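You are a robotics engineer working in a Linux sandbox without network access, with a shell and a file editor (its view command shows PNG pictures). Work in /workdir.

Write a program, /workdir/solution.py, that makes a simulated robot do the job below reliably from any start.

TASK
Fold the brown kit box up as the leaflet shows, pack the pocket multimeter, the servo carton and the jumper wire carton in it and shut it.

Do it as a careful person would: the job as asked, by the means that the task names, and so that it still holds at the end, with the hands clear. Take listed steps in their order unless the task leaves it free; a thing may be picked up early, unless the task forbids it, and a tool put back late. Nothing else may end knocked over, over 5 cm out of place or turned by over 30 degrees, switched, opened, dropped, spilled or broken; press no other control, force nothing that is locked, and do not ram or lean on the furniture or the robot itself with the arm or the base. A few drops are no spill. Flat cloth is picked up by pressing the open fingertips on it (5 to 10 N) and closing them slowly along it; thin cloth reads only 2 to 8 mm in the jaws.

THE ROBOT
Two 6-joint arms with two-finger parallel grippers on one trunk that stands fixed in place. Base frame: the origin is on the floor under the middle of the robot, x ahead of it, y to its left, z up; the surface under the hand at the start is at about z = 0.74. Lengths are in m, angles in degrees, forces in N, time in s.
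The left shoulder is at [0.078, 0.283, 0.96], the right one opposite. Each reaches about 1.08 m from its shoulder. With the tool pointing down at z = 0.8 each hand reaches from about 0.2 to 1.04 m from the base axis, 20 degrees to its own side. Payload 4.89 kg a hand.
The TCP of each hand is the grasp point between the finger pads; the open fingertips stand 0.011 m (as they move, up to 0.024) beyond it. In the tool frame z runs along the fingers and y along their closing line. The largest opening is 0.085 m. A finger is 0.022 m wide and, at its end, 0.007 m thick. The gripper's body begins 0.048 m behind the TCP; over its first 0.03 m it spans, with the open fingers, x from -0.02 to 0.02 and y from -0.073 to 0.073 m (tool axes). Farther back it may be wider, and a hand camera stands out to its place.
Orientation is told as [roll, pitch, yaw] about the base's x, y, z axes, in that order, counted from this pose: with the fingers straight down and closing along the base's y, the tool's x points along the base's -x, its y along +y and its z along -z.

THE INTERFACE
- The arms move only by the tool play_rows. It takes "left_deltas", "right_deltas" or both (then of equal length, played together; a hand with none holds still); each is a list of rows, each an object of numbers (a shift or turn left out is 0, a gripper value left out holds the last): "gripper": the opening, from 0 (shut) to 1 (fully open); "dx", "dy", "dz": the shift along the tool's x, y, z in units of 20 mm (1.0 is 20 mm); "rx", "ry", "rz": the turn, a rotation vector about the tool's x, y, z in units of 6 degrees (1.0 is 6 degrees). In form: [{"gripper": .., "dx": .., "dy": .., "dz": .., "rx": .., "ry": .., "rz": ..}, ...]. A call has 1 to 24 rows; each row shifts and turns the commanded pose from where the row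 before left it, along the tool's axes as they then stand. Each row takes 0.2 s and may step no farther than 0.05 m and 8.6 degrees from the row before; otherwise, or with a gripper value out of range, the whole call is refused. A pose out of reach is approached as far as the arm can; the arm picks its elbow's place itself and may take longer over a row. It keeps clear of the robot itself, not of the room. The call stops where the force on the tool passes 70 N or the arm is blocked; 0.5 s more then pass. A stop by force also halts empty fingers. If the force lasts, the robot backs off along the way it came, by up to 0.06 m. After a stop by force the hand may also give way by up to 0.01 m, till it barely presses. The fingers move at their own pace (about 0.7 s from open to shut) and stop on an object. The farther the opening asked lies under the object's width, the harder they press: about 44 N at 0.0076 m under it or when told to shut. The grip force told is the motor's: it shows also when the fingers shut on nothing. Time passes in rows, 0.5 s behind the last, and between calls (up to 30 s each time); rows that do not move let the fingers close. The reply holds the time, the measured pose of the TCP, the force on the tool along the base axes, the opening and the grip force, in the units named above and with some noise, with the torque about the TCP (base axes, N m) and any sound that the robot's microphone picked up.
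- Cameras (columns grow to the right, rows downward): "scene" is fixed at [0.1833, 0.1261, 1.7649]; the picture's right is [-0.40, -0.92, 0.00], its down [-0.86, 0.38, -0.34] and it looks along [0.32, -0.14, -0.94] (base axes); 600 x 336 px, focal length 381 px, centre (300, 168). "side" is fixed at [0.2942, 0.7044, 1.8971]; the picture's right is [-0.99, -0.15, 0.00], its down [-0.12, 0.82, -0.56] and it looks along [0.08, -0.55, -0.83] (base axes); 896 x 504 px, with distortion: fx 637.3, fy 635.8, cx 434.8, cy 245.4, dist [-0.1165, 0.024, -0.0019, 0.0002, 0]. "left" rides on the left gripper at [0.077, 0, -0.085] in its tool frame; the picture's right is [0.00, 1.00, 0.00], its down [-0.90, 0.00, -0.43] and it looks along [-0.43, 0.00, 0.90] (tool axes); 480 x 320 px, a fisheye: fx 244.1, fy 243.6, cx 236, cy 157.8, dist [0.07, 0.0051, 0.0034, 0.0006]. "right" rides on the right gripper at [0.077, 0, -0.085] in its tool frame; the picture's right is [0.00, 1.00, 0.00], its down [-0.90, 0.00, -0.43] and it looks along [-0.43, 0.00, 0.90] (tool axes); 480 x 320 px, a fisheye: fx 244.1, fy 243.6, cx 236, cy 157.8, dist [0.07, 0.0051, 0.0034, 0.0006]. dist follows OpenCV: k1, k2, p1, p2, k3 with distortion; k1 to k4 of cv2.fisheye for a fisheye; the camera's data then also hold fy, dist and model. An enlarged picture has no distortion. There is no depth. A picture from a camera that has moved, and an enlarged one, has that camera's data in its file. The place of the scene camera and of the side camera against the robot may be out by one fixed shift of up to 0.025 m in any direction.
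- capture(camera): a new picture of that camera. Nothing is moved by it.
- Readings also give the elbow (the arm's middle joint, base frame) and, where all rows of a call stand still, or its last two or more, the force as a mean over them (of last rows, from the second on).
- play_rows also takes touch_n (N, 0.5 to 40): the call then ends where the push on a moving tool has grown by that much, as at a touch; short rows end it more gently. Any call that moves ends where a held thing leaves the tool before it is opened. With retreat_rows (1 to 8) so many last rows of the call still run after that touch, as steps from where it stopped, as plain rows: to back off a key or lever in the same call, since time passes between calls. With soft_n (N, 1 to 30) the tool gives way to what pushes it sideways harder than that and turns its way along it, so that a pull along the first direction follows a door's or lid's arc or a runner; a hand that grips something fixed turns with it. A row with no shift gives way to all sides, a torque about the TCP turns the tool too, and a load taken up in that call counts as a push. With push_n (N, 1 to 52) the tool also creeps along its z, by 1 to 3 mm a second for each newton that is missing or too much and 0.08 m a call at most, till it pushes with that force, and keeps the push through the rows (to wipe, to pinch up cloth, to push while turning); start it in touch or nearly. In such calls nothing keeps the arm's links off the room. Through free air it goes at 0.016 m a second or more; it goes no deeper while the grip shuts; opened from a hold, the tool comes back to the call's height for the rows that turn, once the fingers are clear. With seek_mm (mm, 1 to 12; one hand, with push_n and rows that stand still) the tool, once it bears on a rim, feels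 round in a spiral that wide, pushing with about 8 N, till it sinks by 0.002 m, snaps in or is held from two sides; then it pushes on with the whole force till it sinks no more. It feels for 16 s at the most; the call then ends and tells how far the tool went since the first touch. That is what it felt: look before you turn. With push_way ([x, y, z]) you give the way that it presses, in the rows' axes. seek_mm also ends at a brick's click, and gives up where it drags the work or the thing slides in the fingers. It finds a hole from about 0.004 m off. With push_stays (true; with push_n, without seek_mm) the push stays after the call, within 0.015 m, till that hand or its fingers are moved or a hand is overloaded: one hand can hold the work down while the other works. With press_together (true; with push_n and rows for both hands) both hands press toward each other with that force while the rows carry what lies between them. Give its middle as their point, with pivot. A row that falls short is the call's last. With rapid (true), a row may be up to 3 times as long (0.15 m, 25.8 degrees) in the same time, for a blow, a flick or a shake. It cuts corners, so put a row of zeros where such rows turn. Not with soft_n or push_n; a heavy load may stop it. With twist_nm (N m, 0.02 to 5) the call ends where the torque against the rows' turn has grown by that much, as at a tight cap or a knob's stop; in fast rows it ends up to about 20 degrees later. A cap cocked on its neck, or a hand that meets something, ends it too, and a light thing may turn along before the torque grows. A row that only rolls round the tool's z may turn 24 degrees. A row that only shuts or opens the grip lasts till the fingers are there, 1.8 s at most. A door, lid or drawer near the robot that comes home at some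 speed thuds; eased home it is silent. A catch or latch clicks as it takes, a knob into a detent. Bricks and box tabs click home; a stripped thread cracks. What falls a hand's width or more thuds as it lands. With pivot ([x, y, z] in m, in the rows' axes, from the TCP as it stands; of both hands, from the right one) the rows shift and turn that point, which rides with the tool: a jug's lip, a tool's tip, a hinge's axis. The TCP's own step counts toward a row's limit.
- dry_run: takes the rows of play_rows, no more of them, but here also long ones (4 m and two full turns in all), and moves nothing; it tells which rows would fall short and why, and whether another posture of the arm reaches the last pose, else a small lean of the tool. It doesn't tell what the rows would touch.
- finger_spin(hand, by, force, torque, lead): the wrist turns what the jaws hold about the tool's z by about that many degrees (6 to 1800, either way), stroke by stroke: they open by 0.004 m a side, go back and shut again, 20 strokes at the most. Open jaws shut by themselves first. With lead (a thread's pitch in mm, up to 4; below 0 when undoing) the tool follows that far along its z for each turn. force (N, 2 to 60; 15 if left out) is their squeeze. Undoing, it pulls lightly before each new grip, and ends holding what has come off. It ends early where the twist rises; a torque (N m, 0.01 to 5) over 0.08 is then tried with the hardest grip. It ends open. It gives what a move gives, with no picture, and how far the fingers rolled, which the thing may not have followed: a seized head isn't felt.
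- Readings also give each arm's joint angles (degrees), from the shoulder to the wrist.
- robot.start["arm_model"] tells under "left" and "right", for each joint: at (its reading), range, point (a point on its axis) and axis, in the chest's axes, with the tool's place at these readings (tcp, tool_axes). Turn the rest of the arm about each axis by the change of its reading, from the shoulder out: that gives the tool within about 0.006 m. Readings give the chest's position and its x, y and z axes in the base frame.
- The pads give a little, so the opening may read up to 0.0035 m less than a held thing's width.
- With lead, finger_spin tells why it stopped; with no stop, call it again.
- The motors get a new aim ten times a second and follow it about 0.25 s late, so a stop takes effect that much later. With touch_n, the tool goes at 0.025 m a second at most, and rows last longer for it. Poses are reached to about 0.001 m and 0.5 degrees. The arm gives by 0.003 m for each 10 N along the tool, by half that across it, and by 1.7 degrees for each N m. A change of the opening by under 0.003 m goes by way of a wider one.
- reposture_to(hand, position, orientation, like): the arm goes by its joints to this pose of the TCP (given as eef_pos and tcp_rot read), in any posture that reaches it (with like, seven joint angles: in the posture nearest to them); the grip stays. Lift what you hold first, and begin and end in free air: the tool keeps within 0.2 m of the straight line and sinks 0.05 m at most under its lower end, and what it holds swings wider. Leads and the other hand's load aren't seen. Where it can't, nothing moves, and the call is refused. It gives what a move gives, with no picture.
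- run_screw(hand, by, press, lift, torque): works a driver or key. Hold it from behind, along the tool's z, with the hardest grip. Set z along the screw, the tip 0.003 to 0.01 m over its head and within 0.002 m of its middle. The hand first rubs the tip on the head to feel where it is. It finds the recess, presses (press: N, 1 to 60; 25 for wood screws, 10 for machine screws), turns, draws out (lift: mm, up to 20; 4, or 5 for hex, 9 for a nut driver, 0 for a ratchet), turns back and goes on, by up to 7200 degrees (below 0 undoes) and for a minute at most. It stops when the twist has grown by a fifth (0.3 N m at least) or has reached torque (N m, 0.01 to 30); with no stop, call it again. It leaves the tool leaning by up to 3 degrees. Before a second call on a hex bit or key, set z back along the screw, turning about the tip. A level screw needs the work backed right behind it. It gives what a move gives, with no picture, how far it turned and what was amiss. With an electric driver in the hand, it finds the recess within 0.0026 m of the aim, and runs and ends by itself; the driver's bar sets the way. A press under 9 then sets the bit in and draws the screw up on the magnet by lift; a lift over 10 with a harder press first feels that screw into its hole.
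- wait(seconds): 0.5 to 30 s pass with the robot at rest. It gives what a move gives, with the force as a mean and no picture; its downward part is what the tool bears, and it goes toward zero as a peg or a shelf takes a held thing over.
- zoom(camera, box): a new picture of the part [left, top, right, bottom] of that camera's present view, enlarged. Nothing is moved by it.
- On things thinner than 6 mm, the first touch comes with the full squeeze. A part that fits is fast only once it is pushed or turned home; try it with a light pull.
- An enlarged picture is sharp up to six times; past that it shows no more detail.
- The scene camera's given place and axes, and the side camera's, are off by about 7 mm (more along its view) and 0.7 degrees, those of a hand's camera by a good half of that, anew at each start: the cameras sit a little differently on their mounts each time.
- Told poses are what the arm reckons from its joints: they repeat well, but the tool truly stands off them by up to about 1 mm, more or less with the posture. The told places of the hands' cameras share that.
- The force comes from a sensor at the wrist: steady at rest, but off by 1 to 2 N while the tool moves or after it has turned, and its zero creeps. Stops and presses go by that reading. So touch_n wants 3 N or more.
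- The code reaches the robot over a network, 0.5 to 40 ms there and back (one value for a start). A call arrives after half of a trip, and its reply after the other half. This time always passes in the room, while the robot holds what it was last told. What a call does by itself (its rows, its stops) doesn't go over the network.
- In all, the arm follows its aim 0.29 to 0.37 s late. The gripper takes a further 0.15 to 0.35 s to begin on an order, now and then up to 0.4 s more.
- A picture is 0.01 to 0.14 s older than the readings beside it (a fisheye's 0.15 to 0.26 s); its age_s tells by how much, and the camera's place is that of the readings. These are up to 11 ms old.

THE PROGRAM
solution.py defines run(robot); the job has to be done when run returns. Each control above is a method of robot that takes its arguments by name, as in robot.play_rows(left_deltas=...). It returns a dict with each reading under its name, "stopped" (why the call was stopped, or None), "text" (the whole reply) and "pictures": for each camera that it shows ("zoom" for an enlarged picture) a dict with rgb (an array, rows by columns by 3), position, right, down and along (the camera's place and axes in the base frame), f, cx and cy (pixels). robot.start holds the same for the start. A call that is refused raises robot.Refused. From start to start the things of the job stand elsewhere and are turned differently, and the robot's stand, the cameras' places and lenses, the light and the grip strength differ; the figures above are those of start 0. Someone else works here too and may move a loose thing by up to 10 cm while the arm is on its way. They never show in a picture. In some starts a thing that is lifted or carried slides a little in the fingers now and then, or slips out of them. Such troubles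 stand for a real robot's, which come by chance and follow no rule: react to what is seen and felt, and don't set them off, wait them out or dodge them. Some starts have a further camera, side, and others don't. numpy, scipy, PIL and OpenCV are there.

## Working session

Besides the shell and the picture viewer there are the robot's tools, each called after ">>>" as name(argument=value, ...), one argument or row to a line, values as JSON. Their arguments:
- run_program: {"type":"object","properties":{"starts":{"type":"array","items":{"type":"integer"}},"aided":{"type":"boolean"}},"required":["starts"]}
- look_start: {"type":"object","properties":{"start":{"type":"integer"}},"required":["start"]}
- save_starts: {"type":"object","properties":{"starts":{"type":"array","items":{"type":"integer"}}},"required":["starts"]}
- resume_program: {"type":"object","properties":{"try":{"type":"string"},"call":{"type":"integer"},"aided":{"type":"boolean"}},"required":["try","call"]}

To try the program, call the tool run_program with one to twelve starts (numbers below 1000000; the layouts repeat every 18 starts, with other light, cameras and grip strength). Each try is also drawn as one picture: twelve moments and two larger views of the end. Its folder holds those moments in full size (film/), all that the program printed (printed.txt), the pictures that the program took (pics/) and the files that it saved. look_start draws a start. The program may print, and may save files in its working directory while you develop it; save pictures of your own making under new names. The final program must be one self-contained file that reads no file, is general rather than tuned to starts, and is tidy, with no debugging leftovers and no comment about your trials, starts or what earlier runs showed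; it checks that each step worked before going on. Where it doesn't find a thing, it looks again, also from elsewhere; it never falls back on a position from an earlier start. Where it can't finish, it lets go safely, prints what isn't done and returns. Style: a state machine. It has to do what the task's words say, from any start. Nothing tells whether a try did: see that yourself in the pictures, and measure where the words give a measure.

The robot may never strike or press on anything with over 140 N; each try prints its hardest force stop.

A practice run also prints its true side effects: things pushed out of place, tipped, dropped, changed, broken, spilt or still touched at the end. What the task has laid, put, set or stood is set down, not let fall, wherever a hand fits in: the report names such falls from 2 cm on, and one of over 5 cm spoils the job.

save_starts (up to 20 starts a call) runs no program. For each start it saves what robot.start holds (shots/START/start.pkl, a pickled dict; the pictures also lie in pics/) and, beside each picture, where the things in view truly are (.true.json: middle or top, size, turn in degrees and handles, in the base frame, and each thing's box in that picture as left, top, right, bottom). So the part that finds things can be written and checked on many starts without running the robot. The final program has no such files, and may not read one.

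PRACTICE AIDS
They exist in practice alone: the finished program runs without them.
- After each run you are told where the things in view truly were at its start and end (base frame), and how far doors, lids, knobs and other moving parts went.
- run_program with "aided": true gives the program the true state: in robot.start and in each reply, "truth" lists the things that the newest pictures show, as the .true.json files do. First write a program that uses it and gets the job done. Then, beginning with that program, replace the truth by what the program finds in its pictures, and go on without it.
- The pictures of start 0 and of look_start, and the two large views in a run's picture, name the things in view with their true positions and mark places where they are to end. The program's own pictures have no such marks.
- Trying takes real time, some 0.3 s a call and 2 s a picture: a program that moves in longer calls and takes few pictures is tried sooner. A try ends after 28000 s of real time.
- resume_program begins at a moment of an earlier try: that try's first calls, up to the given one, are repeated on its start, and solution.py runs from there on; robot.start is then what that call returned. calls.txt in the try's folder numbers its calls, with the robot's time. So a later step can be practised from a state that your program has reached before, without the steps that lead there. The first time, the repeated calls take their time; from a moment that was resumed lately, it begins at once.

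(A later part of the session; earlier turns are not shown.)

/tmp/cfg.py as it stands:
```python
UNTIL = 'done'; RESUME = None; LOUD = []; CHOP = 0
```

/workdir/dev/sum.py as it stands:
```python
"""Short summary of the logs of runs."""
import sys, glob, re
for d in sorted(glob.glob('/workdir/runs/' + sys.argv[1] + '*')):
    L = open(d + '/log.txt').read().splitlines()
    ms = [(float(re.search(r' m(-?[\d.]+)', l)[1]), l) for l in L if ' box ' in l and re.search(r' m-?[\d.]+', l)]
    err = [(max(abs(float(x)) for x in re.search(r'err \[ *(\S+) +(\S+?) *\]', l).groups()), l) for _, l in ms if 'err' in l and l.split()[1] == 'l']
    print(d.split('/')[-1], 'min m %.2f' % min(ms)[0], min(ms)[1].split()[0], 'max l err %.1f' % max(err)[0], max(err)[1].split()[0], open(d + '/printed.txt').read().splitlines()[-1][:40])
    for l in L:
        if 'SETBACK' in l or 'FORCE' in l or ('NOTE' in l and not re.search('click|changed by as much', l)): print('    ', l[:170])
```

```bash
cd /workdir/runs; python3 ../dev/sum.py 052 | cut -c1-150 | grep -v "finger met"; for s in 27 30; do echo "### $s"; awk '/== pack/,0' 052_start$s/log.txt | grep -v "==" | cut -c1-150 | head -24; done
```

```text
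052_start26 min m 0.77 [78] max l err 2.4 [95] The box is folded, packed and shut.
        NOTE 98 ['stopped in row 12 (left hand): the held thing left the tool; the commanded pose is now the measured one']
        NOTE 99 ['stopped in row 5 (left hand): the held thing left the tool; the commanded pose is now the measured one']
     [267] SETBACK the servo carton is no longer under the hand l[226.4 188.9  71. ] e[0. 0. 0.] w84.7 r[   0.7 -289.5  300.2] e[0.2 0.  0. ] w0.0 
052_start27 min m 0.76 [204] max l err 2.3 [102] Not done: pack, stow, shut
        NOTE 108 ['stopped in row 3 (left hand): the held thing left the tool; the commanded pose is now the measured one']
052_start28 min m 0.70 [170] max l err 3.2 [122] The box is folded, packed and shut.
052_start29 min m 0.80 [71] max l err 2.8 [293] The box is folded, packed and shut.
        NOTE 91 ['stopped in row 12 (left hand): the held thing left the tool; the commanded pose is now the measured one']
052_start30 min m 0.66 [179] max l err 2.6 [102] Not done: pack, stow, shut
        NOTE 108 ['stopped in row 3 (left hand): the held thing left the tool; the commanded pose is now the measured one']
        NOTE 111 ['stopped in row 4 (left hand): the held thing left the tool; the commanded pose is now the measured one']
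        NOTE 280 ['stopped in row 9 (left hand): the held thing left the tool; the commanded pose is now the measured one']
     [280] SETBACK a move was stopped: stopped in row 9 (left hand): the held thing left the tool; the comman l[-13.9  92.3  75.1] e[0. 0. 0.] w59.6 r
052_start31 min m 0.83 [91] max l err 4.3 [260] The box is folded, packed and shut.
        NOTE 105 ['stopped in row 19 (left hand): the held thing left the tool; the commanded pose is now the measured one']
052_start32 min m 0.42 [266] max l err 4.9 [266] The box is folded, packed and shut.
        NOTE 27 ['stopped in row 6 (right hand): the force on the tool passed its limit at 70 N (the readings are from after the stop); the commanded 
     [27] SETBACK a move was stopped: stopped in row 6 (right hand): the force on the tool passed its limit  l[-159.9   20.4    1.5] e[0. 0. 0.] w0.0 
        NOTE 111 ['stopped in row 9 (left hand): the held thing left the tool; the commanded pose is now the measured one']
052_start33 min m 0.76 [84] max l err 2.1 [95] The box is folded, packed and shut.
        NOTE 98 ['stopped in row 12 (left hand): the held thing left the tool; the commanded pose is now the measured one']
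        NOTE 103 ['stopped in row 4 (left hand): the held thing left the tool; the commanded pose is now the measured one']
### 27
[231] find_item pocket [-112.5  182. ] -139 m0.85 err [-1. -1.] z-0 0.1
[234] find_item pocket [-112.9  182.2] -139 m0.79 err [-1.2 -0.6] z-0 0.2
[241] l box 488,-29,-0.3 m0.98 err [ 0.3 -0.3] 0.3 
[241] find_held pocket [-47.9 -24.7] 180 m0.72 err [-1.7 -0.6] z72 -0.1
[248] l box 488,-28,-0.3 m0.95 err [-0.1 -0.7] 0.3 
[248] find_item pocket [-45.2 -23.3] 179 m0.70 err [-0.2  0.6] z2 0.1
[251] find_item jumper [122.8 179. ] -15 m0.89 err [-0.9  0.6] z-0 -0.1
[254] find_item jumper [122.6 178.6] -15 m0.86 err [-0.8  1.1] z-0 -0.1
   NOTE 256 ["stopped in row 1 (left hand): the force on the tool changed by as much as was asked; the commanded pose now lies on the row's line, as f
[256] SETBACK a finger met something beside the jumper wire carton l[122.9 178.7  11.9] e[0. 0. 0.] w56.4 r[  -1.4 -288.8  300.1] e[0. 0. 0.] w0.0 
[261] find_item jumper [112.2 122. ] -18 m0.88 err [-0.4  1.8] z-0 -0.0
[264] find_item jumper [112.6 122. ] -18 m0.86 err [-0.8  1.6] z-0 -0.1
   NOTE 266 ["stopped in row 1 (left hand): the force on the tool changed by as much as was asked; the commanded pose now lies on the row's line, as f
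[266] SETBACK a finger met something beside the jumper wire carton l[113.4 121.8  11.1] e[0. 0. 0.] w56.4 r[  -1.4 -288.8  300.1] e[0. 0. 0.] w0.0 
[271] find_item servo  [  5.4 154.5] -8 m0.84 err [-0.2 -0.2] z-0 0.5
[274] find_item servo  [  4.9 154.3] -8 m0.87 err [0.4 0.1] z-0 0.6
[281] l box 485,-31,-1.1 m0.91 err [2.1 0.3] 0.1 
[281] find_held servo  [34.4 28.6] -1 m0.84 err [0.4 4.8] z70 1.0
   NOTE 283 ["stopped in row 2 (left hand): the force on the tool changed by as much as was asked; the commanded pose now lies on the row's line, as f
[288] l box 487,-30,-1.0 m0.95 err [ 0.9 -0.6] -0.0 
[288] find_item servo  [36.5 40.5] 1 m0.79 err [-1.3  0.5] z2 0.3
[291] find_item jumper [111.6 125.9] -17 m0.89 err [-0.3  1.4] z-0 0.1
[294] find_item jumper [111.8 125.3] -17 m0.86 err [-0.6  1.9] z-0 0.2
   NOTE 296 ["stopped in row 1 (left hand): the force on the tool changed by as much as was asked; the commanded pose now lies on the row's line, as f
### 30
[232] find_item pocket [ 96.9 260.6] -77 m0.80 err [-0.2  0.2] z-0 0.5
[235] find_item pocket [ 96.9 260.9] -77 m0.80 err [-0.   0.1] z-0 0.5
[242] l box 427,-110,-0.5 m1.00 err [-1.5 -1.4] 0.5 
[242] find_held pocket [-44.5 -24. ] -179 m0.68 err [0.5 0.1] z68 -0.3
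   NOTE 244 ["stopped in row 2 (left hand): the force on the tool changed by as much as was asked; the commanded pose now lies on the row's line, as f
[249] l box 425,-109,-0.4 m0.92 err [-0.  -1.5] 0.4 
[249] find_item pocket [-44.3 -23.3] 180 m0.68 err [-0.5  0.6] z2 0.6
[252] find_item jumper [116.  150.8] 3 m0.85 err [-0.2  0.6] z-0 0.4
[255] find_item jumper [116.5 151.1] 3 m0.88 err [-0.7  0.3] z-0 0.5
[262] l box 424,-110,-0.5 m0.95 err [ 1.1 -0.8] 0.5 
[262] find_held jumper [ 41.5 -29.8] 0 m0.76 err [-0.3  0.6] z72 0.4
   NOTE 264 ["stopped in row 2 (left hand): the force on the tool changed by as much as was asked; the commanded pose now lies on the row's line, as f
[269] l box 425,-110,-0.4 m0.93 err [-0.  -1.4] 0.4 
[269] find_item jumper [ 42.8 -30.6] -1 m0.82 err [-0.7 -0.5] z2 1.0
[272] find_item servo  [-86.6 178.2] 100 m0.85 err [ 0.8 -0.5] z-0 -0.1
[275] find_item servo  [-86.6 178.5] 100 m0.92 err [ 0.4 -0.5] z-0 -0.0
   NOTE 280 ['stopped in row 9 (left hand): the held thing left the tool; the commanded pose is now the measured one']
[280] SETBACK a move was stopped: stopped in row 9 (left hand): the held thing left the tool; the comman l[-13.9  92.3  75.1] e[0. 0. 0.] w59.6 r[  -1
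[285] l box 425,-110,-0.4 m0.89 err [-0.1 -1.3] 0.4 
[285] find_item servo  [-45.7 -31.1] 91 m0.11 err [175.6   9.8] z-0 -14.5
[288] find_item servo  [-58.5 144.1] 77 m0.86 err [ 0.2 -0.3] z-0 -0.4
[291] find_item servo  [-58.2 144.3] 77 m0.90 err [-0.1  0. ] z-0 -0.3
   NOTE 293 ["stopped in row 1 (left hand): the force on the tool changed by as much as was asked; the commanded pose now lies on the row's line, as f
[293] SETBACK a finger met something beside the servo carton l[-57.8 143.8   8.6] e[0. 0. 0.] w85.3 r[  -0.9 -288.8  300. ] e[0. 0. 0.] w0.0 
```

```bash
cd /workdir/dev; ls; wc -l s*.py dv.py; cat go.sh mk.sh; cat s1.py
```

```text
arm.py
cam.py
dv.py
e1.py
e2.py
e3.py
e4.py
e5.py
fake.py
fake2.py
fakehook.py
go.sh
it.py
it2.py
it3.py
job1.py
lay.py
lib0.py
lib1.py
lib2.py
mk.sh
mont.py
r.py
room.py
s1.py
s2.py
s3.py
s4.py
s5.py
scan.py
scan2.py
sum.py
t_survey.py
vt.py
  219 s1.py
  287 s2.py
  115 s3.py
  517 s4.py
  226 s5.py
   34 scan.py
   24 scan2.py
    9 sum.py
  104 dv.py
 1535 total
#!/bin/bash
# [LOUD='(a,b),'] go.sh UNTIL [run call]
cd /workdir/dev
if [ -n "$2" ]; then R="('$2', $3)"; else R=None; fi
echo "UNTIL = '$1'; RESUME = $R; LOUD = [$LOUD]; CHOP = ${CHOP:-0}" > /tmp/cfg.py
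./mk.sh s1.py s2.py s3.py s4.py $(ls s5.py 2>/dev/null) /tmp/cfg.py dv.py
#!/bin/bash
cd /workdir/dev; cat "$@" > ../solution.py; python3 -m py_compile ../solution.py
"""Folds the kit box, packs the multimeter and the two cartons in it and shuts it.

Lengths are in mm and angles in degrees. The box frame has its origin on the table under the
middle of the base panel, v towards the front wall (the lid lies at -v), u across and z up.
"""
import re
from collections import Counter, namedtuple

import cv2
import numpy as np
from scipy.optimize import least_squares, minimize
from scipy.spatial.transform import Rotation

LEFT, RIGHT = "left", "right"
TABLE = 740.0
OPEN = 85.0
DOWN = np.diag([-1.0, 1.0, -1.0])
MID_YAW = {LEFT: -40.0, RIGHT: 30.0}

Way = namedtuple("Way", "pos rot width")


class Setback(Exception):
    """A step did not go as planned."""


# ---------------------------------------------------------------------------- geometry

def vec(*values):
    return np.array(values, float)


def sind(angle):
    return np.sin(np.radians(angle))


def cosd(angle):
    return np.cos(np.radians(angle))


def wrap(angle, period=360.0):
    return (angle + period / 2) % period - period / 2


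def turn(axes, angles):
    return Rotation.from_euler(axes, angles, degrees=True).as_matrix()


def tool(yaw, lean_u=0.0, lean_v=0.0):
    """Tool axes with the fingers down, turned by yaw, the wrist leaning towards +u and +v."""
    return turn("YXZ", (lean_u, -lean_v, yaw)) @ DOWN


def tip_length(width):
    """How far the fingertips stand beyond the TCP at an opening."""
    return 23.5 + 57.15 * (np.sqrt(1 - (width / 114.3 - 0.1115) ** 2) - 0.9938)


class Frame:
    """A pose on the table."""

    def __init__(self, x, y, yaw):
        self.x, self.y, self.yaw = x, y, yaw
        self.origin, self.rot = vec(x, y, TABLE), turn("z", yaw)

    def world(self, points):
        return self.origin + np.asarray(points, float) @ self.rot.T

    def local(self, points):
        return (np.asarray(points, float) - self.origin) @ self.rot

    def tip(self, point, yaw, lean=(0, 0), edge=(0, 0), width=0.0):
        """The waypoint that puts a spot of the fingers' end at a point.

        The spot lies off the middle by edge, counted along u and v before the tool leans.
        """
        rot = self.rot @ tool(yaw, *lean)
        spot = vec(*edge, 0) @ tool(yaw) + vec(0, 0, tip_length(width))
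        return Way(self.world(point) - rot @ spot, rot, width)


# ---------------------------------------------------------------------------- motion

class Hands:
    """Moves both hands through waypoints and keeps their readings."""

    def __init__(self, robot):
        self.robot, self.reading, self.clicks = robot, robot.start, 0
        self.aim = {hand: self.pose(hand) for hand in (LEFT, RIGHT)}
        self.checks, self.halted = {LEFT: 10, RIGHT: 10}, set()

    def call(self, name, **arguments):
        reply = getattr(self.robot, name)(**arguments)
        if "left_eef_pos" in reply:
            self.reading = reply
        for line in reply["text"].splitlines():
            if "heard" in line:
                self.clicks += line.count("click")
        return reply

    def pose(self, hand):
        return Way(1000 * vec(*self.reading[hand + "_eef_pos"]),
                   turn("xyz", self.reading[hand + "_tcp_rot"]) @ DOWN,
                   1000 * self.reading[hand + "_width"])

    def tip(self, hand):
        pose = self.pose(hand)
        return pose.pos + pose.rot[:, 2] * tip_length(pose.width)

    def force(self, hand):
        return vec(*self.reading[hand + "_wrist_force"])

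    def wait(self, seconds):
        self.call("wait", seconds=seconds)

    def relax(self, hand):
        """Takes the place where the hand stands as its aim."""
        self.aim[hand] = self.pose(hand)._replace(width=self.aim[hand].width)
        self.checks[hand] = 0
        self.halted.add(hand)

    def settle(self, hand):
        """Corrects the aim of a hand that rests in free air, for a stop leaves it uncertain."""
        self.checks[hand] += 1
        pose, aim = self.pose(hand), self.aim[hand]
        error = Rotation.from_matrix(pose.rot @ aim.rot.T).as_rotvec()
        rot = Rotation.from_rotvec(error / self.checks[hand]).as_matrix() @ aim.rot
        self.aim[hand] = Way(pose.pos, rot, aim.width)

    def _divide(self, hand, ways, step, swing):
        """Cuts a path into steps, turning the way round that the wrist allows."""
        def angles(way):
            lean_u, lean_v, yaw = Rotation.from_matrix(way.rot @ DOWN).as_euler("YXZ", degrees=True)
            return vec(lean_u, lean_v, MID_YAW[hand] + wrap(yaw - MID_YAW[hand]))

        last, steps = self.aim[hand], []
        for way in ways:
            shift, start = way.pos - last.pos, angles(last)
            spin = angles(way) - start
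            sweep = np.hypot(abs(spin[0]) + abs(spin[2]), spin[1])
            count = max(1, int(np.ceil(max(np.linalg.norm(shift) / step, sweep / swing))))
            for share in np.arange(1, count + 1) / count:
                steps.append(Way(last.pos + share * shift,
                                 turn("YXZ", start + share * spin) @ DOWN, way.width))
            last = way
        return steps

    def _rows(self, hand, steps):
        last, rows = self.aim[hand], []
        for way in steps:
            shift = last.rot.T @ (way.pos - last.pos) / 20
            spin = np.degrees(Rotation.from_matrix(last.rot.T @ way.rot).as_rotvec()) / 6
            row = dict(zip(("dx", "dy", "dz", "rx", "ry", "rz"), map(float, (*shift, *spin))))
            if abs(way.width - last.width) >= 3.2 or hand in self.halted:
                self.halted.discard(hand)
                row["gripper"] = float(np.clip(way.width / OPEN, 0, 1))
            else:
                way = way._replace(width=last.width)
            rows.append(row)
            last = way
        return rows, last

    def attempt(self, left=(), right=(), step=45.0, swing=8.4, slips=3, **options):
        """Plays the paths of both hands together; returns why they stopped early, or None.

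        Card that slips in the jaws stops a call too; so many times the paths are taken up again.
        """
        plan = {hand: self._divide(hand, ways, step, swing)
                for hand, ways in ((LEFT, left), (RIGHT, right)) if len(ways)}
        count = max(map(len, plan.values()))
        plan = {hand: steps + steps[-1:] * (count - len(steps)) for hand, steps in plan.items()}
        for first in range(0, count, 24):
            batch = {hand: self._rows(hand, steps[first:first + 24]) for hand, steps in plan.items()}
            reply = self.call("play_rows", **options,
                              **{hand + "_deltas": rows for hand, (rows, _) in batch.items()})
            for hand, (_, last) in batch.items():
                self.aim[hand] = last
            if reply["stopped"]:
                row = re.search(r"row (\d+)", reply["stopped"])
                done = first + int(row[1]) - 1 if row else first
                rest = {hand: plan[hand][done:] if hand in plan else [aim] for hand, aim in self.aim.items()}
                for hand in self.aim:
                    self.relax(hand)
                if slips and "left the tool" in reply["stopped"]:
                    return self.attempt(**rest, step=step, swing=swing, slips=slips - 1, **options)
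                return reply["stopped"]
            for hand in plan:
                if hand + " hand out of reach" in reply["text"]:
                    self.relax(hand)
        return None

    def both(self, left=(), right=(), **options):
        stopped = self.attempt(left, right, **options)
        if stopped:
            raise Setback("a move was stopped: " + stopped)

    def move(self, hand, ways, **options):
        self.both(**{hand: ways}, **options)

    def grip(self, hand, width, rows=6):
        self.move(hand, [self.aim[hand]._replace(width=width)] * rows)

    def body(self, hand):
        """Spheres that cover a hand's fingers, then the rest of its arm up to the elbow."""
        pose = self.pose(hand)
        fingers = [(pose.pos + pose.rot @ vec(0, side * (pose.width / 2 + out), z), radius)
                   for side in (1, -1) for out, z, radius in
                   ((4, tip_length(pose.width) - 8, 15), (6, -12, 17), (12, -30, 22), (14, -50, 28))]
        wrist = pose.pos - 250 * pose.rot[:, 2]
        arm = [(pose.pos + pose.rot @ vec(x, 0, z), 50) for x, z in
               ((0, -75), (60, -100), (0, -120), (0, -165), (0, -210))]
        elbow = 1000 * vec(*self.reading[hand + "_elbow"])
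        return fingers, arm + [(point, 110) for point in np.linspace(wrist, elbow, 6)]

    def raised(self, hand, height):
        """The hand's aim, lifted if need be till the TCP is so high over the table."""
        aim = self.aim[hand]
        return aim._replace(pos=vec(*aim.pos[:2], max(aim.pos[2], TABLE + height)))
```

```bash
cd /workdir/dev; cat s2.py s3.py
```

```text
# ---------------------------------------------------------------------------- the box's pattern

CARD = 3.0
WALL = 48.0
SIDE_U, WING_U = 101.5, 97.0
FRONT_V, BACK_V, LID_V, FLAP_V, EAR_V = 81.5, -81.5, -129.7, -282.5, 78.0
NEAR, FAR = -1, 1

Panel = namedtuple("Panel", "parent hinge out corners")


def pattern():
    """The blank's panels, parents first: hinge point, way out from the hinge, corners when flat."""
    def panel(parent, hinge, out, outline):
        return Panel(parent, vec(*hinge, CARD / 2), vec(*out, 0),
                     np.array([(u, v, z) for u, v in outline for z in (0, CARD)], float))

    def across(parent, hinge_v, *half):
        return panel(parent, (0, hinge_v), (0, np.sign(hinge_v)),
                     [(side * u, v) for u, v in half for side in (NEAR, FAR)])

    def beside(parent, side, hinge, out, *outline):
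        return panel(parent, (side * hinge[0], hinge[1]), (side * out[0], out[1]),
                     [(side * u, v) for u, v in outline])

    panels = {
        "base": panel(None, (0, BACK_V), (0, 1), [(side * SIDE_U, v) for side in (NEAR, FAR) for v in (FRONT_V, BACK_V)]),
        "front": across("base", FRONT_V, (SIDE_U, FRONT_V), (SIDE_U, 129.7)),
        "top": across("front", 129.7, (98, 129.7), (98, 136.3)),
        "inner": across("top", 136.3, (98, 136.3), (95.5, 182.5)),
        "back": across("base", BACK_V, (SIDE_U, BACK_V), (SIDE_U, LID_V)),
        "lid": across("back", LID_V, (WING_U, LID_V), (WING_U, FLAP_V)),
        "flap": across("lid", FLAP_V, (92, FLAP_V), (81, -322.5)),
    }
    for side in (NEAR, FAR):
        panels["side", side] = beside("base", side, (SIDE_U, 0), (1, 0), (SIDE_U, EAR_V),
                                      (149.5, EAR_V), (149.5, -EAR_V), (SIDE_U, -EAR_V))
        panels["wing", side] = beside("lid", side, (WING_U, 0), (1, 0), (WING_U, -136.5), (113, -143.5),
                                      (125, -157.5), (137, -180), (137, -260.5), (WING_U, -276.5))
        for end, root, tip in ((1, EAR_V, 138.0), (-1, -EAR_V, -133.3)):
            panels["ear", side, end] = beside(
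                ("side", side), side, (0, root), (0, end), (104.5, root), (104.5, tip),
                (137.6, tip), (147.6, tip - 20 * end), (147.6, root))
    return panels


PANELS = pattern()


def folded(folds):
    """Each panel's corners in the box frame, with the creases at the given angles."""
    poses, corners = {None: (np.eye(3), np.zeros(3))}, {}
    for name, panel in PANELS.items():
        rot, shift = poses[panel.parent]
        angle = folds.get(name, 0.0)
        if angle:
            up = vec(0, 0, 1)
            bend = (np.eye(3) + sind(angle) * (np.outer(up, panel.out) - np.outer(panel.out, up))
                    + (cosd(angle) - 1) * (np.outer(up, up) + np.outer(panel.out, panel.out)))
            rot, shift = rot @ bend, shift + rot @ (panel.hinge - bend @ panel.hinge)
        poses[name] = rot, shift
        corners[name] = panel.corners @ rot.T + shift
    return corners


# ---------------------------------------------------------------------------- pictures

Sighting = namedtuple("Sighting", "box folds match seen")
Edges = namedtuple("Edges", "first second share normal rays tried panel")


class View:
    """One picture of a hand camera. The mount is its turn and shift against the told place."""

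    def __init__(self, picture, hand, obstacles):
        self.data, self.hand = picture, hand
        self.told_centre = 1000 * vec(*picture["position"])
        self.told_axes = np.array([picture["right"], picture["down"], picture["along"]], float).T
        self.set_mount(np.zeros(6))
        self.rgb = picture["rgb"].astype(np.float32) + 2
        self.table, self.card = np.ones(3), None
        clear = np.full(self.rgb.shape[:2], 1, np.uint8)
        for centre, radius in obstacles:
            offset = (centre - self.centre) @ self.axes
            distance = np.linalg.norm(offset)
            if distance > radius and offset[2] > 0.1 * distance:
                size = 1.15 * picture["f"] * np.arcsin(radius / distance)
                cv2.circle(clear, tuple(map(int, self.pixels(centre))), int(size), 0, -1)
        self.clear = clear.astype(np.float32)

    def mounted(self, mount):
        return (self.told_centre + self.told_axes @ mount[3:],
                self.told_axes @ Rotation.from_rotvec(np.radians(mount[:3])).as_matrix())

    def set_mount(self, mount):
        self.centre, self.axes = self.mounted(mount)

    def pixels(self, points):
        data = self.data
        x, y, z = np.moveaxis((points - self.centre) @ self.axes, -1, 0)
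        radius = np.hypot(x, y) + 1e-9
        angle = np.minimum(np.arctan2(radius, z), 1.5)
        scale = angle * np.polyval([*data["dist"][::-1], 1], angle ** 2) / radius
        return np.stack([data["cx"] + data["f"] * x * scale,
                         data["cy"] + data["fy"] * y * scale], -1) - 0.5

    def sample(self, flat, height=0.0):
        """White-balanced colours at (x, y) points over the table, and where they can be seen."""
        points = np.concatenate([flat, np.full(flat.shape[:-1] + (1,), TABLE + height)], -1)
        where = self.pixels(points).astype(np.float32)
        colour = cv2.remap(self.rgb, where, None, cv2.INTER_LINEAR, borderMode=cv2.BORDER_REPLICATE)
        return colour / self.table, cv2.remap(self.clear, where, None, cv2.INTER_LINEAR) > 0.99

    def cardness(self, colour):
        """0 for the table's hue, 1 for the card's."""
        return warmth(colour) / self.card


def warmth(colour):
    return np.log(colour[..., 0] / colour[..., 2])


def greenness(colour):
    return np.log(colour[..., 1] / np.sqrt(colour[..., 0] * colour[..., 2]))


def shadow(points, centre, height=0.0):
    """Where the rays from a camera through the points meet a level plane."""
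    drop = np.maximum(centre[2] - points[..., 2:], 10.0)
    return centre[:2] + (points[..., :2] - centre[:2]) * (centre[2] - TABLE - height) / drop


def grid(middle, half, pitch):
    """Points on the table: x grows along the rows, y down the columns."""
    offsets = np.arange(-half, half + pitch / 2, pitch)
    return np.stack(np.meshgrid(middle[0] + offsets, middle[1] + offsets), -1)


def learn_colours(view):
    """The table is the commonest near-grey under the camera, the card the commonest brown."""
    view.table = np.ones(3)
    colour, seen = view.sample(grid(view.centre[:2] + (120, 0), 260, 5))
    colour = colour[seen]
    warm, green = warmth(colour), greenness(colour)
    lit = (colour.mean(1) > 0.5 * np.median(colour.mean(1))) & (np.abs(green) < 0.15)
    grey, brown = lit & (np.abs(warm) < 0.25), lit & (warm > 0.35) & (warm < 0.9)
    if grey.sum() < 200 or brown.sum() < 200:
        return None
    table = np.median(colour[grey], 0)
    return table, float(np.median(warm[brown]) - warmth(table))


def card_evidence(view, points):
    """+1 where the picture shows card, -1 where it shows something else, 0 where it can't tell."""
    colour, seen = view.sample(points)
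    hue = view.cardness(colour)
    evidence = np.clip(np.minimum(4 * hue - 2, 5.5 - 3 * hue), -1, 1)
    evidence[np.abs(greenness(colour)) > 0.25] = -1
    return (evidence * (seen & (colour.mean(-1) > 0.22))).astype(np.float32)


def silhouette(view, box, corners, points):
    pitch = points[0, 1, 0] - points[0, 0, 0]
    mask = np.zeros(points.shape[:2], np.uint8)
    for panel in corners.values():
        outline = (shadow(box.world(panel), view.centre) - points[0, 0]) / pitch
        cv2.fillConvexPoly(mask, cv2.convexHull(np.int32(np.round(outline * 16))), 1, shift=4)
    return mask


def search_box(view, guess, folds, turns):
    """The pose whose silhouette covers most card and least else, within 25 cm of the guess."""
    pitch, corners = 5.0, folded(folds)
    field, patch = grid(guess.origin, 630, pitch), grid(guess.origin, 380, pitch)
    evidence, best = card_evidence(view, field), (-np.inf, guess)
    for yaw in guess.yaw + turns:
        mask = silhouette(view, Frame(guess.x, guess.y, yaw), corners, patch)
        _, score, _, at = cv2.minMaxLoc(
            cv2.matchTemplate(evidence, mask.astype(np.float32), cv2.TM_CCORR))
        if score > best[0]:
            best = score, Frame(guess.x + at[0] * pitch - 250, guess.y + at[1] * pitch - 250, wrap(yaw))
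    return best[1]


def search_fold(view, box, folds, name, angles):
    """The angle of one crease that explains the picture best; in doubt, the expected one."""
    points = grid(box.world((0, -70, 0)), 400, 2.0)
    evidence = card_evidence(view, points)
    scores = [(evidence * silhouette(view, box, folded({**folds, name: angle}), points)).sum()
              - 0.7 * abs(angle - folds.get(name, 0.0)) for angle in angles]
    return float(angles[int(np.argmax(scores))])


def find_edges(view, box, folds, reach):
    """Looks for the step from card to table across the silhouette of the expected box."""
    corners = folded(folds)
    flat = shadow(box.world(np.concatenate(list(corners.values()))), view.centre)
    hulls, samples, start = [], [], 0
    for number, panel in enumerate(corners.values()):
        hull = start + cv2.convexHull(np.float32(flat[start:start + len(panel)]), returnPoints=False)[:, 0]
        start += len(panel)
        along = flat[np.roll(hull, -1)] - flat[hull]
        length = np.linalg.norm(along, axis=1) + 1e-9
        normal = along[:, ::-1] * (1, -1) / length[:, None]
        hulls.append((normal, (normal * flat[hull]).sum(1)))
        for first, second, size, out in zip(hull, np.roll(hull, -1), length, normal):
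            samples += [(first, second, at / size, *out, number) for at in np.arange(4, size - 3, 4.0)]
    samples = np.array(samples)
    first, second, number = (samples[:, column].astype(int) for column in (0, 1, 5))
    share, normal = samples[:, 2:3], samples[:, 3:5]
    points = flat[first] * (1 - share) + flat[second] * share
    probes = points[:, None] + normal[:, None] * vec(0.1, 3, 7)[:, None]
    free = ~np.any([(probes @ normals.T < limits).all(-1).any(-1) for normals, limits in hulls], 0)
    first, second, number, share, normal, points = (
        values[free] for values in (first, second, number, share, normal, points))

    def lifted(xy):
        return np.column_stack([xy, np.full(len(xy), TABLE)])

    pixel = 1 / np.linalg.norm(view.pixels(lifted(points + normal)) - view.pixels(lifted(points)), axis=1)
    steps = np.arange(-reach - 4, reach + 4.1, 0.5)
    colour, seen = view.sample(points[:, None] + (normal * pixel[:, None])[:, None] * steps[:, None])
    hue, rows = view.cardness(colour), np.arange(len(points))[:, None]
    spots = np.arange(8, len(steps) - 8)
    likeness = np.clip(hue, 0, 1)
    contrast = sum(likeness[:, spots - k] - likeness[:, spots + k] for k in range(1, 7)) / 6
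    spot = spots[np.argmax(contrast - 0.15 * np.abs(steps[spots]) / reach, 1)][:, None]
    inside = colour[rows, spot - np.arange(5, 9)].mean(1)
    outside = colour[rows, spot + np.arange(5, 9)].mean(1)
    tried = seen[rows, spot + np.arange(-8, 9)].all(1) & (outside.mean(1) > 0.22) & (pixel < 4.5)
    good = (tried & (np.abs(view.cardness(inside) - 1.1) < 0.45) & (view.cardness(outside) < 0.4)
            & (view.cardness(outside) > -0.5) & (inside.mean(1) > 0.2))
    window = colour[rows, spot + np.arange(-5, 6)]
    tint, high, low = (values[..., 0] - values[..., 2] for values in (window, inside, outside))
    cover = (tint - low[:, None]) / np.maximum(high - low, 1e-3)[:, None]
    offset = steps[spot[:, 0]] + 0.5 * (np.clip(cover, -0.2, 1.2).sum(1) - 5.5)
    rays = (lifted(points + normal * (offset * pixel)[:, None]) - view.centre) @ view.axes
    return Edges(first[good], second[good], share[good], normal[good] / pixel[good, None],
                 rays[good], np.bincount(number[tried], minlength=len(PANELS)), number[good])


def edge_errors(edges, corners, centre, axes):
    """How many pixels the edges that were found lie outside the model's silhouette."""
    flat = shadow(corners, centre)
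    model = flat[edges.first] * (1 - edges.share) + flat[edges.second] * edges.share
    return ((shadow(centre + edges.rays @ axes.T, centre) - model) * edges.normal).sum(1)


def fit_box(views, box, folds, loose=(), mounts=None):
    """Fits the box's pose, the loose creases and, if given, the camera mounts to the pictures."""
    hands = sorted(mounts or ())
    start = np.concatenate([(box.x, box.y, box.yaw), [folds.get(name, 0.0) for name in loose],
                            *(mounts[hand] for hand in hands)])
    spread = np.concatenate([(20, 20, 5), [6] * len(loose), *([0.3] * 3 + [3, 3, 7] for _ in hands)])
    prior = np.concatenate([start[:3 + len(loose)], np.zeros(6 * len(hands))])

    def unpack(values):
        return (Frame(*values[:3]), {**folds, **dict(zip(loose, values[3:]))},
                dict(zip(hands, values[3 + len(loose):].reshape(-1, 6))))

    def errors(values, found):
        pose, angles, fitted = unpack(values)
        corners = pose.world(np.concatenate(list(folded(angles).values())))
        return np.concatenate([
            edge_errors(edges, corners, *(view.mounted(fitted[view.hand]) if fitted else (view.centre, view.axes)))
            for view, edges in zip(views, found)])

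    values = start
    for reach, softness in ((9, 2.0), (5, 1.0), (3, 0.5), (3, 0.5)):
        found = [find_edges(view, *unpack(values)[:2], reach) for view in views]

        def costs(trial):
            error = errors(trial, found)
            robust = np.sign(error) * softness * np.sqrt(np.log1p((error / softness) ** 2))
            return np.concatenate([robust, (trial - prior) / spread])

        values = least_squares(costs, values, x_scale=spread, max_nfev=12).x
        for view in views if mounts else ():
            view.set_mount(unpack(values)[2][view.hand])
    box, folds, fitted = unpack(values)
    if mounts:
        mounts.update(fitted)
    panels = np.concatenate([edges.panel for edges in found])
    hits = np.bincount(panels[np.abs(errors(values, found)) < 1.3], minlength=len(PANELS))
    tried = sum(edges.tried for edges in found)
    return Sighting(box, folds, hits.sum() / max(tried.sum(), 60), dict(zip(PANELS, zip(hits, tried))))

# ---------------------------------------------------------------------------- the things on the table

Item = namedtuple("Item", "name size face")
Find = namedtuple("Find", "pose match")

# A face lists the patches printed on the top: half length in x, from y, to y, and the colour
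# against the table's.
WHITE, GREY, BROWN = (1.45, 1.42, 1.4), (0.9, 0.9, 0.9), (0.9, 0.7, 0.5)
METER = Item("pocket multimeter", (54, 90, 17), (
    (27, -45, 45, (1.1, 0.8, 0.4)), (23, -41, 41, (0.33, 0.33, 0.33)), (19, 16, 37, (0.9, 0.95, 0.85))))
SERVO = Item("servo carton", (66, 44, 21), (
    (33, -22, 22, (0.31, 0.52, 1.0)), (32, -18, -2, WHITE), (28, 4, 13, (0.75, 0.9, 1.25))))
JUMPER = Item("jumper wire carton", (86, 38, 17), (
    (43, -19, 19, (0.4, 0.8, 0.5)), (42, -15.5, -1.5, WHITE), (37, 4, 11, (0.8, 1.1, 0.85))))
ITEMS = (METER, JUMPER, SERVO)


def features(colour):
    return np.stack([warmth(colour), 2 * greenness(colour), 0.7 * np.log(colour.mean(-1))],
                    -1).astype(np.float32)


def face_template(item, pitch, floor, skew=(0, 0)):
    """Points on and just round an item's top, and how they look with its foot seen shifted by skew."""
    def axis(length):
        half = np.ceil((length / 2 + 4) / pitch)
        return np.arange(-half, half + 1) * pitch

    x, y = np.meshgrid(axis(item.size[0]), axis(item.size[1]))
    colour = np.full(x.shape + (3,), BROWN if floor else GREY)
    layers = [(share, item.face[0]) for share in (1.0, 0.5)] + [(0.0, patch) for patch in item.face]
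    for share, (half, low, high, paint) in layers:
        across, along = x - share * skew[0], y - share * skew[1]
        inside = np.minimum(half - np.abs(across), np.minimum(along - low, high - along))
        paint = vec(*paint) * (0.7 if share else 1)
        colour += np.clip(0.5 + inside / (2 * pitch), 0, 1)[..., None] * (paint - colour)
    return np.stack([x, y], -1), features(colour)


def fit_item(view, item, guess, floor):
    """Refines an item's x, y and yaw; the match is 1 at best. Off the table, card lies under it."""
    skew = (view.centre[:2] - guess[:2]) * item.size[2] / (view.centre[2] - TABLE - floor)
    points, template = face_template(item, 1.5, floor, skew @ turn("z", guess[2])[:2, :2])
    mean = template.mean((0, 1))
    template = (template - mean) / np.linalg.norm(template - mean)

    def compare(pose):
        colour, _ = view.sample(pose[:2] + points @ turn("z", pose[2])[:2, :2].T, floor + item.size[2])
        looks = features(colour)
        offset = looks.mean((0, 1))
        likeness = ((looks - offset) * template).sum() / (np.linalg.norm(looks - offset) + 1e-6)
        return likeness, np.linalg.norm((offset - mean)[:2])

    simplex = guess + np.vstack([np.zeros(3), np.diag([2.0, 2.0, 4.0])])
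    pose = minimize(lambda trial: -compare(trial)[0], guess, method="Nelder-Mead",
                    options=dict(initial_simplex=simplex, xatol=0.1, fatol=1e-3)).x
    likeness, off_colour = compare(pose)
    return Find(Frame(*pose), likeness - 0.5 * off_colour)


def find_item(view, item, middle, half, floor=0.0):
    """Looks for an item's top within a square round a point."""
    pitch, height = 3.0, floor + item.size[2]
    field = grid(middle, 1.42 * half + 50, pitch)
    colour, seen = view.sample(field, height)
    looks = cv2.GaussianBlur(features(colour) * seen[..., None], (0, 0), 0.6)
    looks += np.random.default_rng(0).normal(0, 0.04, looks.shape).astype(np.float32)
    template, centre, peaks = face_template(item, pitch, floor)[1], (len(field) - 1) / 2, []
    for yaw in range(0, 360, 10):
        turned = cv2.warpAffine(looks, cv2.getRotationMatrix2D((centre, centre), yaw, 1),
                                looks.shape[:2], borderMode=cv2.BORDER_REFLECT)
        scores = cv2.matchTemplate(turned, template, cv2.TM_CCOEFF_NORMED)
        cells = np.moveaxis(np.indices(scores.shape), 0, -1) + np.array(template.shape[:2]) // 2
        offsets = pitch * (cells[..., ::-1] - centre) @ turn("z", yaw)[:2, :2].T
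        scores[np.abs(offsets).max(-1) > half] = -1
        at = np.unravel_index(np.argmax(scores), scores.shape)
        peaks.append((scores[at], *(field[0, 0] + centre * pitch + offsets[at]), yaw))
    guesses = []
    for _, *pose in sorted(peaks, reverse=True):
        if len(guesses) < 3 and all(abs(wrap(pose[2] - other[2])) > 45 for other in guesses):
            guesses.append(vec(*pose))
    return max((fit_item(view, item, guess, floor) for guess in guesses), key=lambda find: find.match)


def find_held(view, item, expected, along, floor):
    """Where an item hangs in the jaws; it may have slid along them or down."""
    return max((fit_item(view, item, vec(*expected.origin[:2] + slide * along, expected.yaw), floor - sag)
                for slide in (0, -16, 16) for sag in (0, 5, 10)), key=lambda find: find.match)


def free_depth(views, box):
    """The x of the foot of what stands behind the blank: the first long, straight step in light."""
    pitch = 2.0
    points = grid((box.x + 100, box.y - 70), 300, pitch)
    total, count = 0.0, 1e-3
    for view in views:
        colour, seen = view.sample(points)
        card = cv2.dilate(silhouette(view, box, folded({}), points), np.ones((7, 7), np.uint8))
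        usable = cv2.erode(np.uint8(seen), np.ones((5, 5), np.uint8)) * (1 - card)
        light = cv2.GaussianBlur(np.log(colour.mean(-1)), (0, 0), 1)
        total = total + usable * np.clip(np.gradient(light, axis=1), -0.08, 0.08)
        count = count + usable
    rise = np.clip(total / np.maximum(count, 1.5), 0, None) * (points[..., 0] > box.x + 140)
    rows, columns = np.indices(rise.shape)
    slopes = np.linspace(-0.2, 0.2, 41)
    lines = [np.round(columns - slope * (rows - len(rise) / 2)).astype(int) + 40 for slope in slopes]
    scores = np.array([np.bincount(line.ravel(), np.where(rise > 0.025, rise, 0).ravel(), len(rise) + 80)
                       for line in lines])
    if scores.max() < 1.5:
        return None
    first = np.argmax(scores.max(0) > 0.6 * scores.max())
    slope, column = np.unravel_index(np.argmax(scores[:, :first + 4]), (len(slopes), first + 4))
    foot = points[(lines[slope] == column) & (rise > 0.025)]
    return float(np.percentile(foot[:, 0], 15))
```

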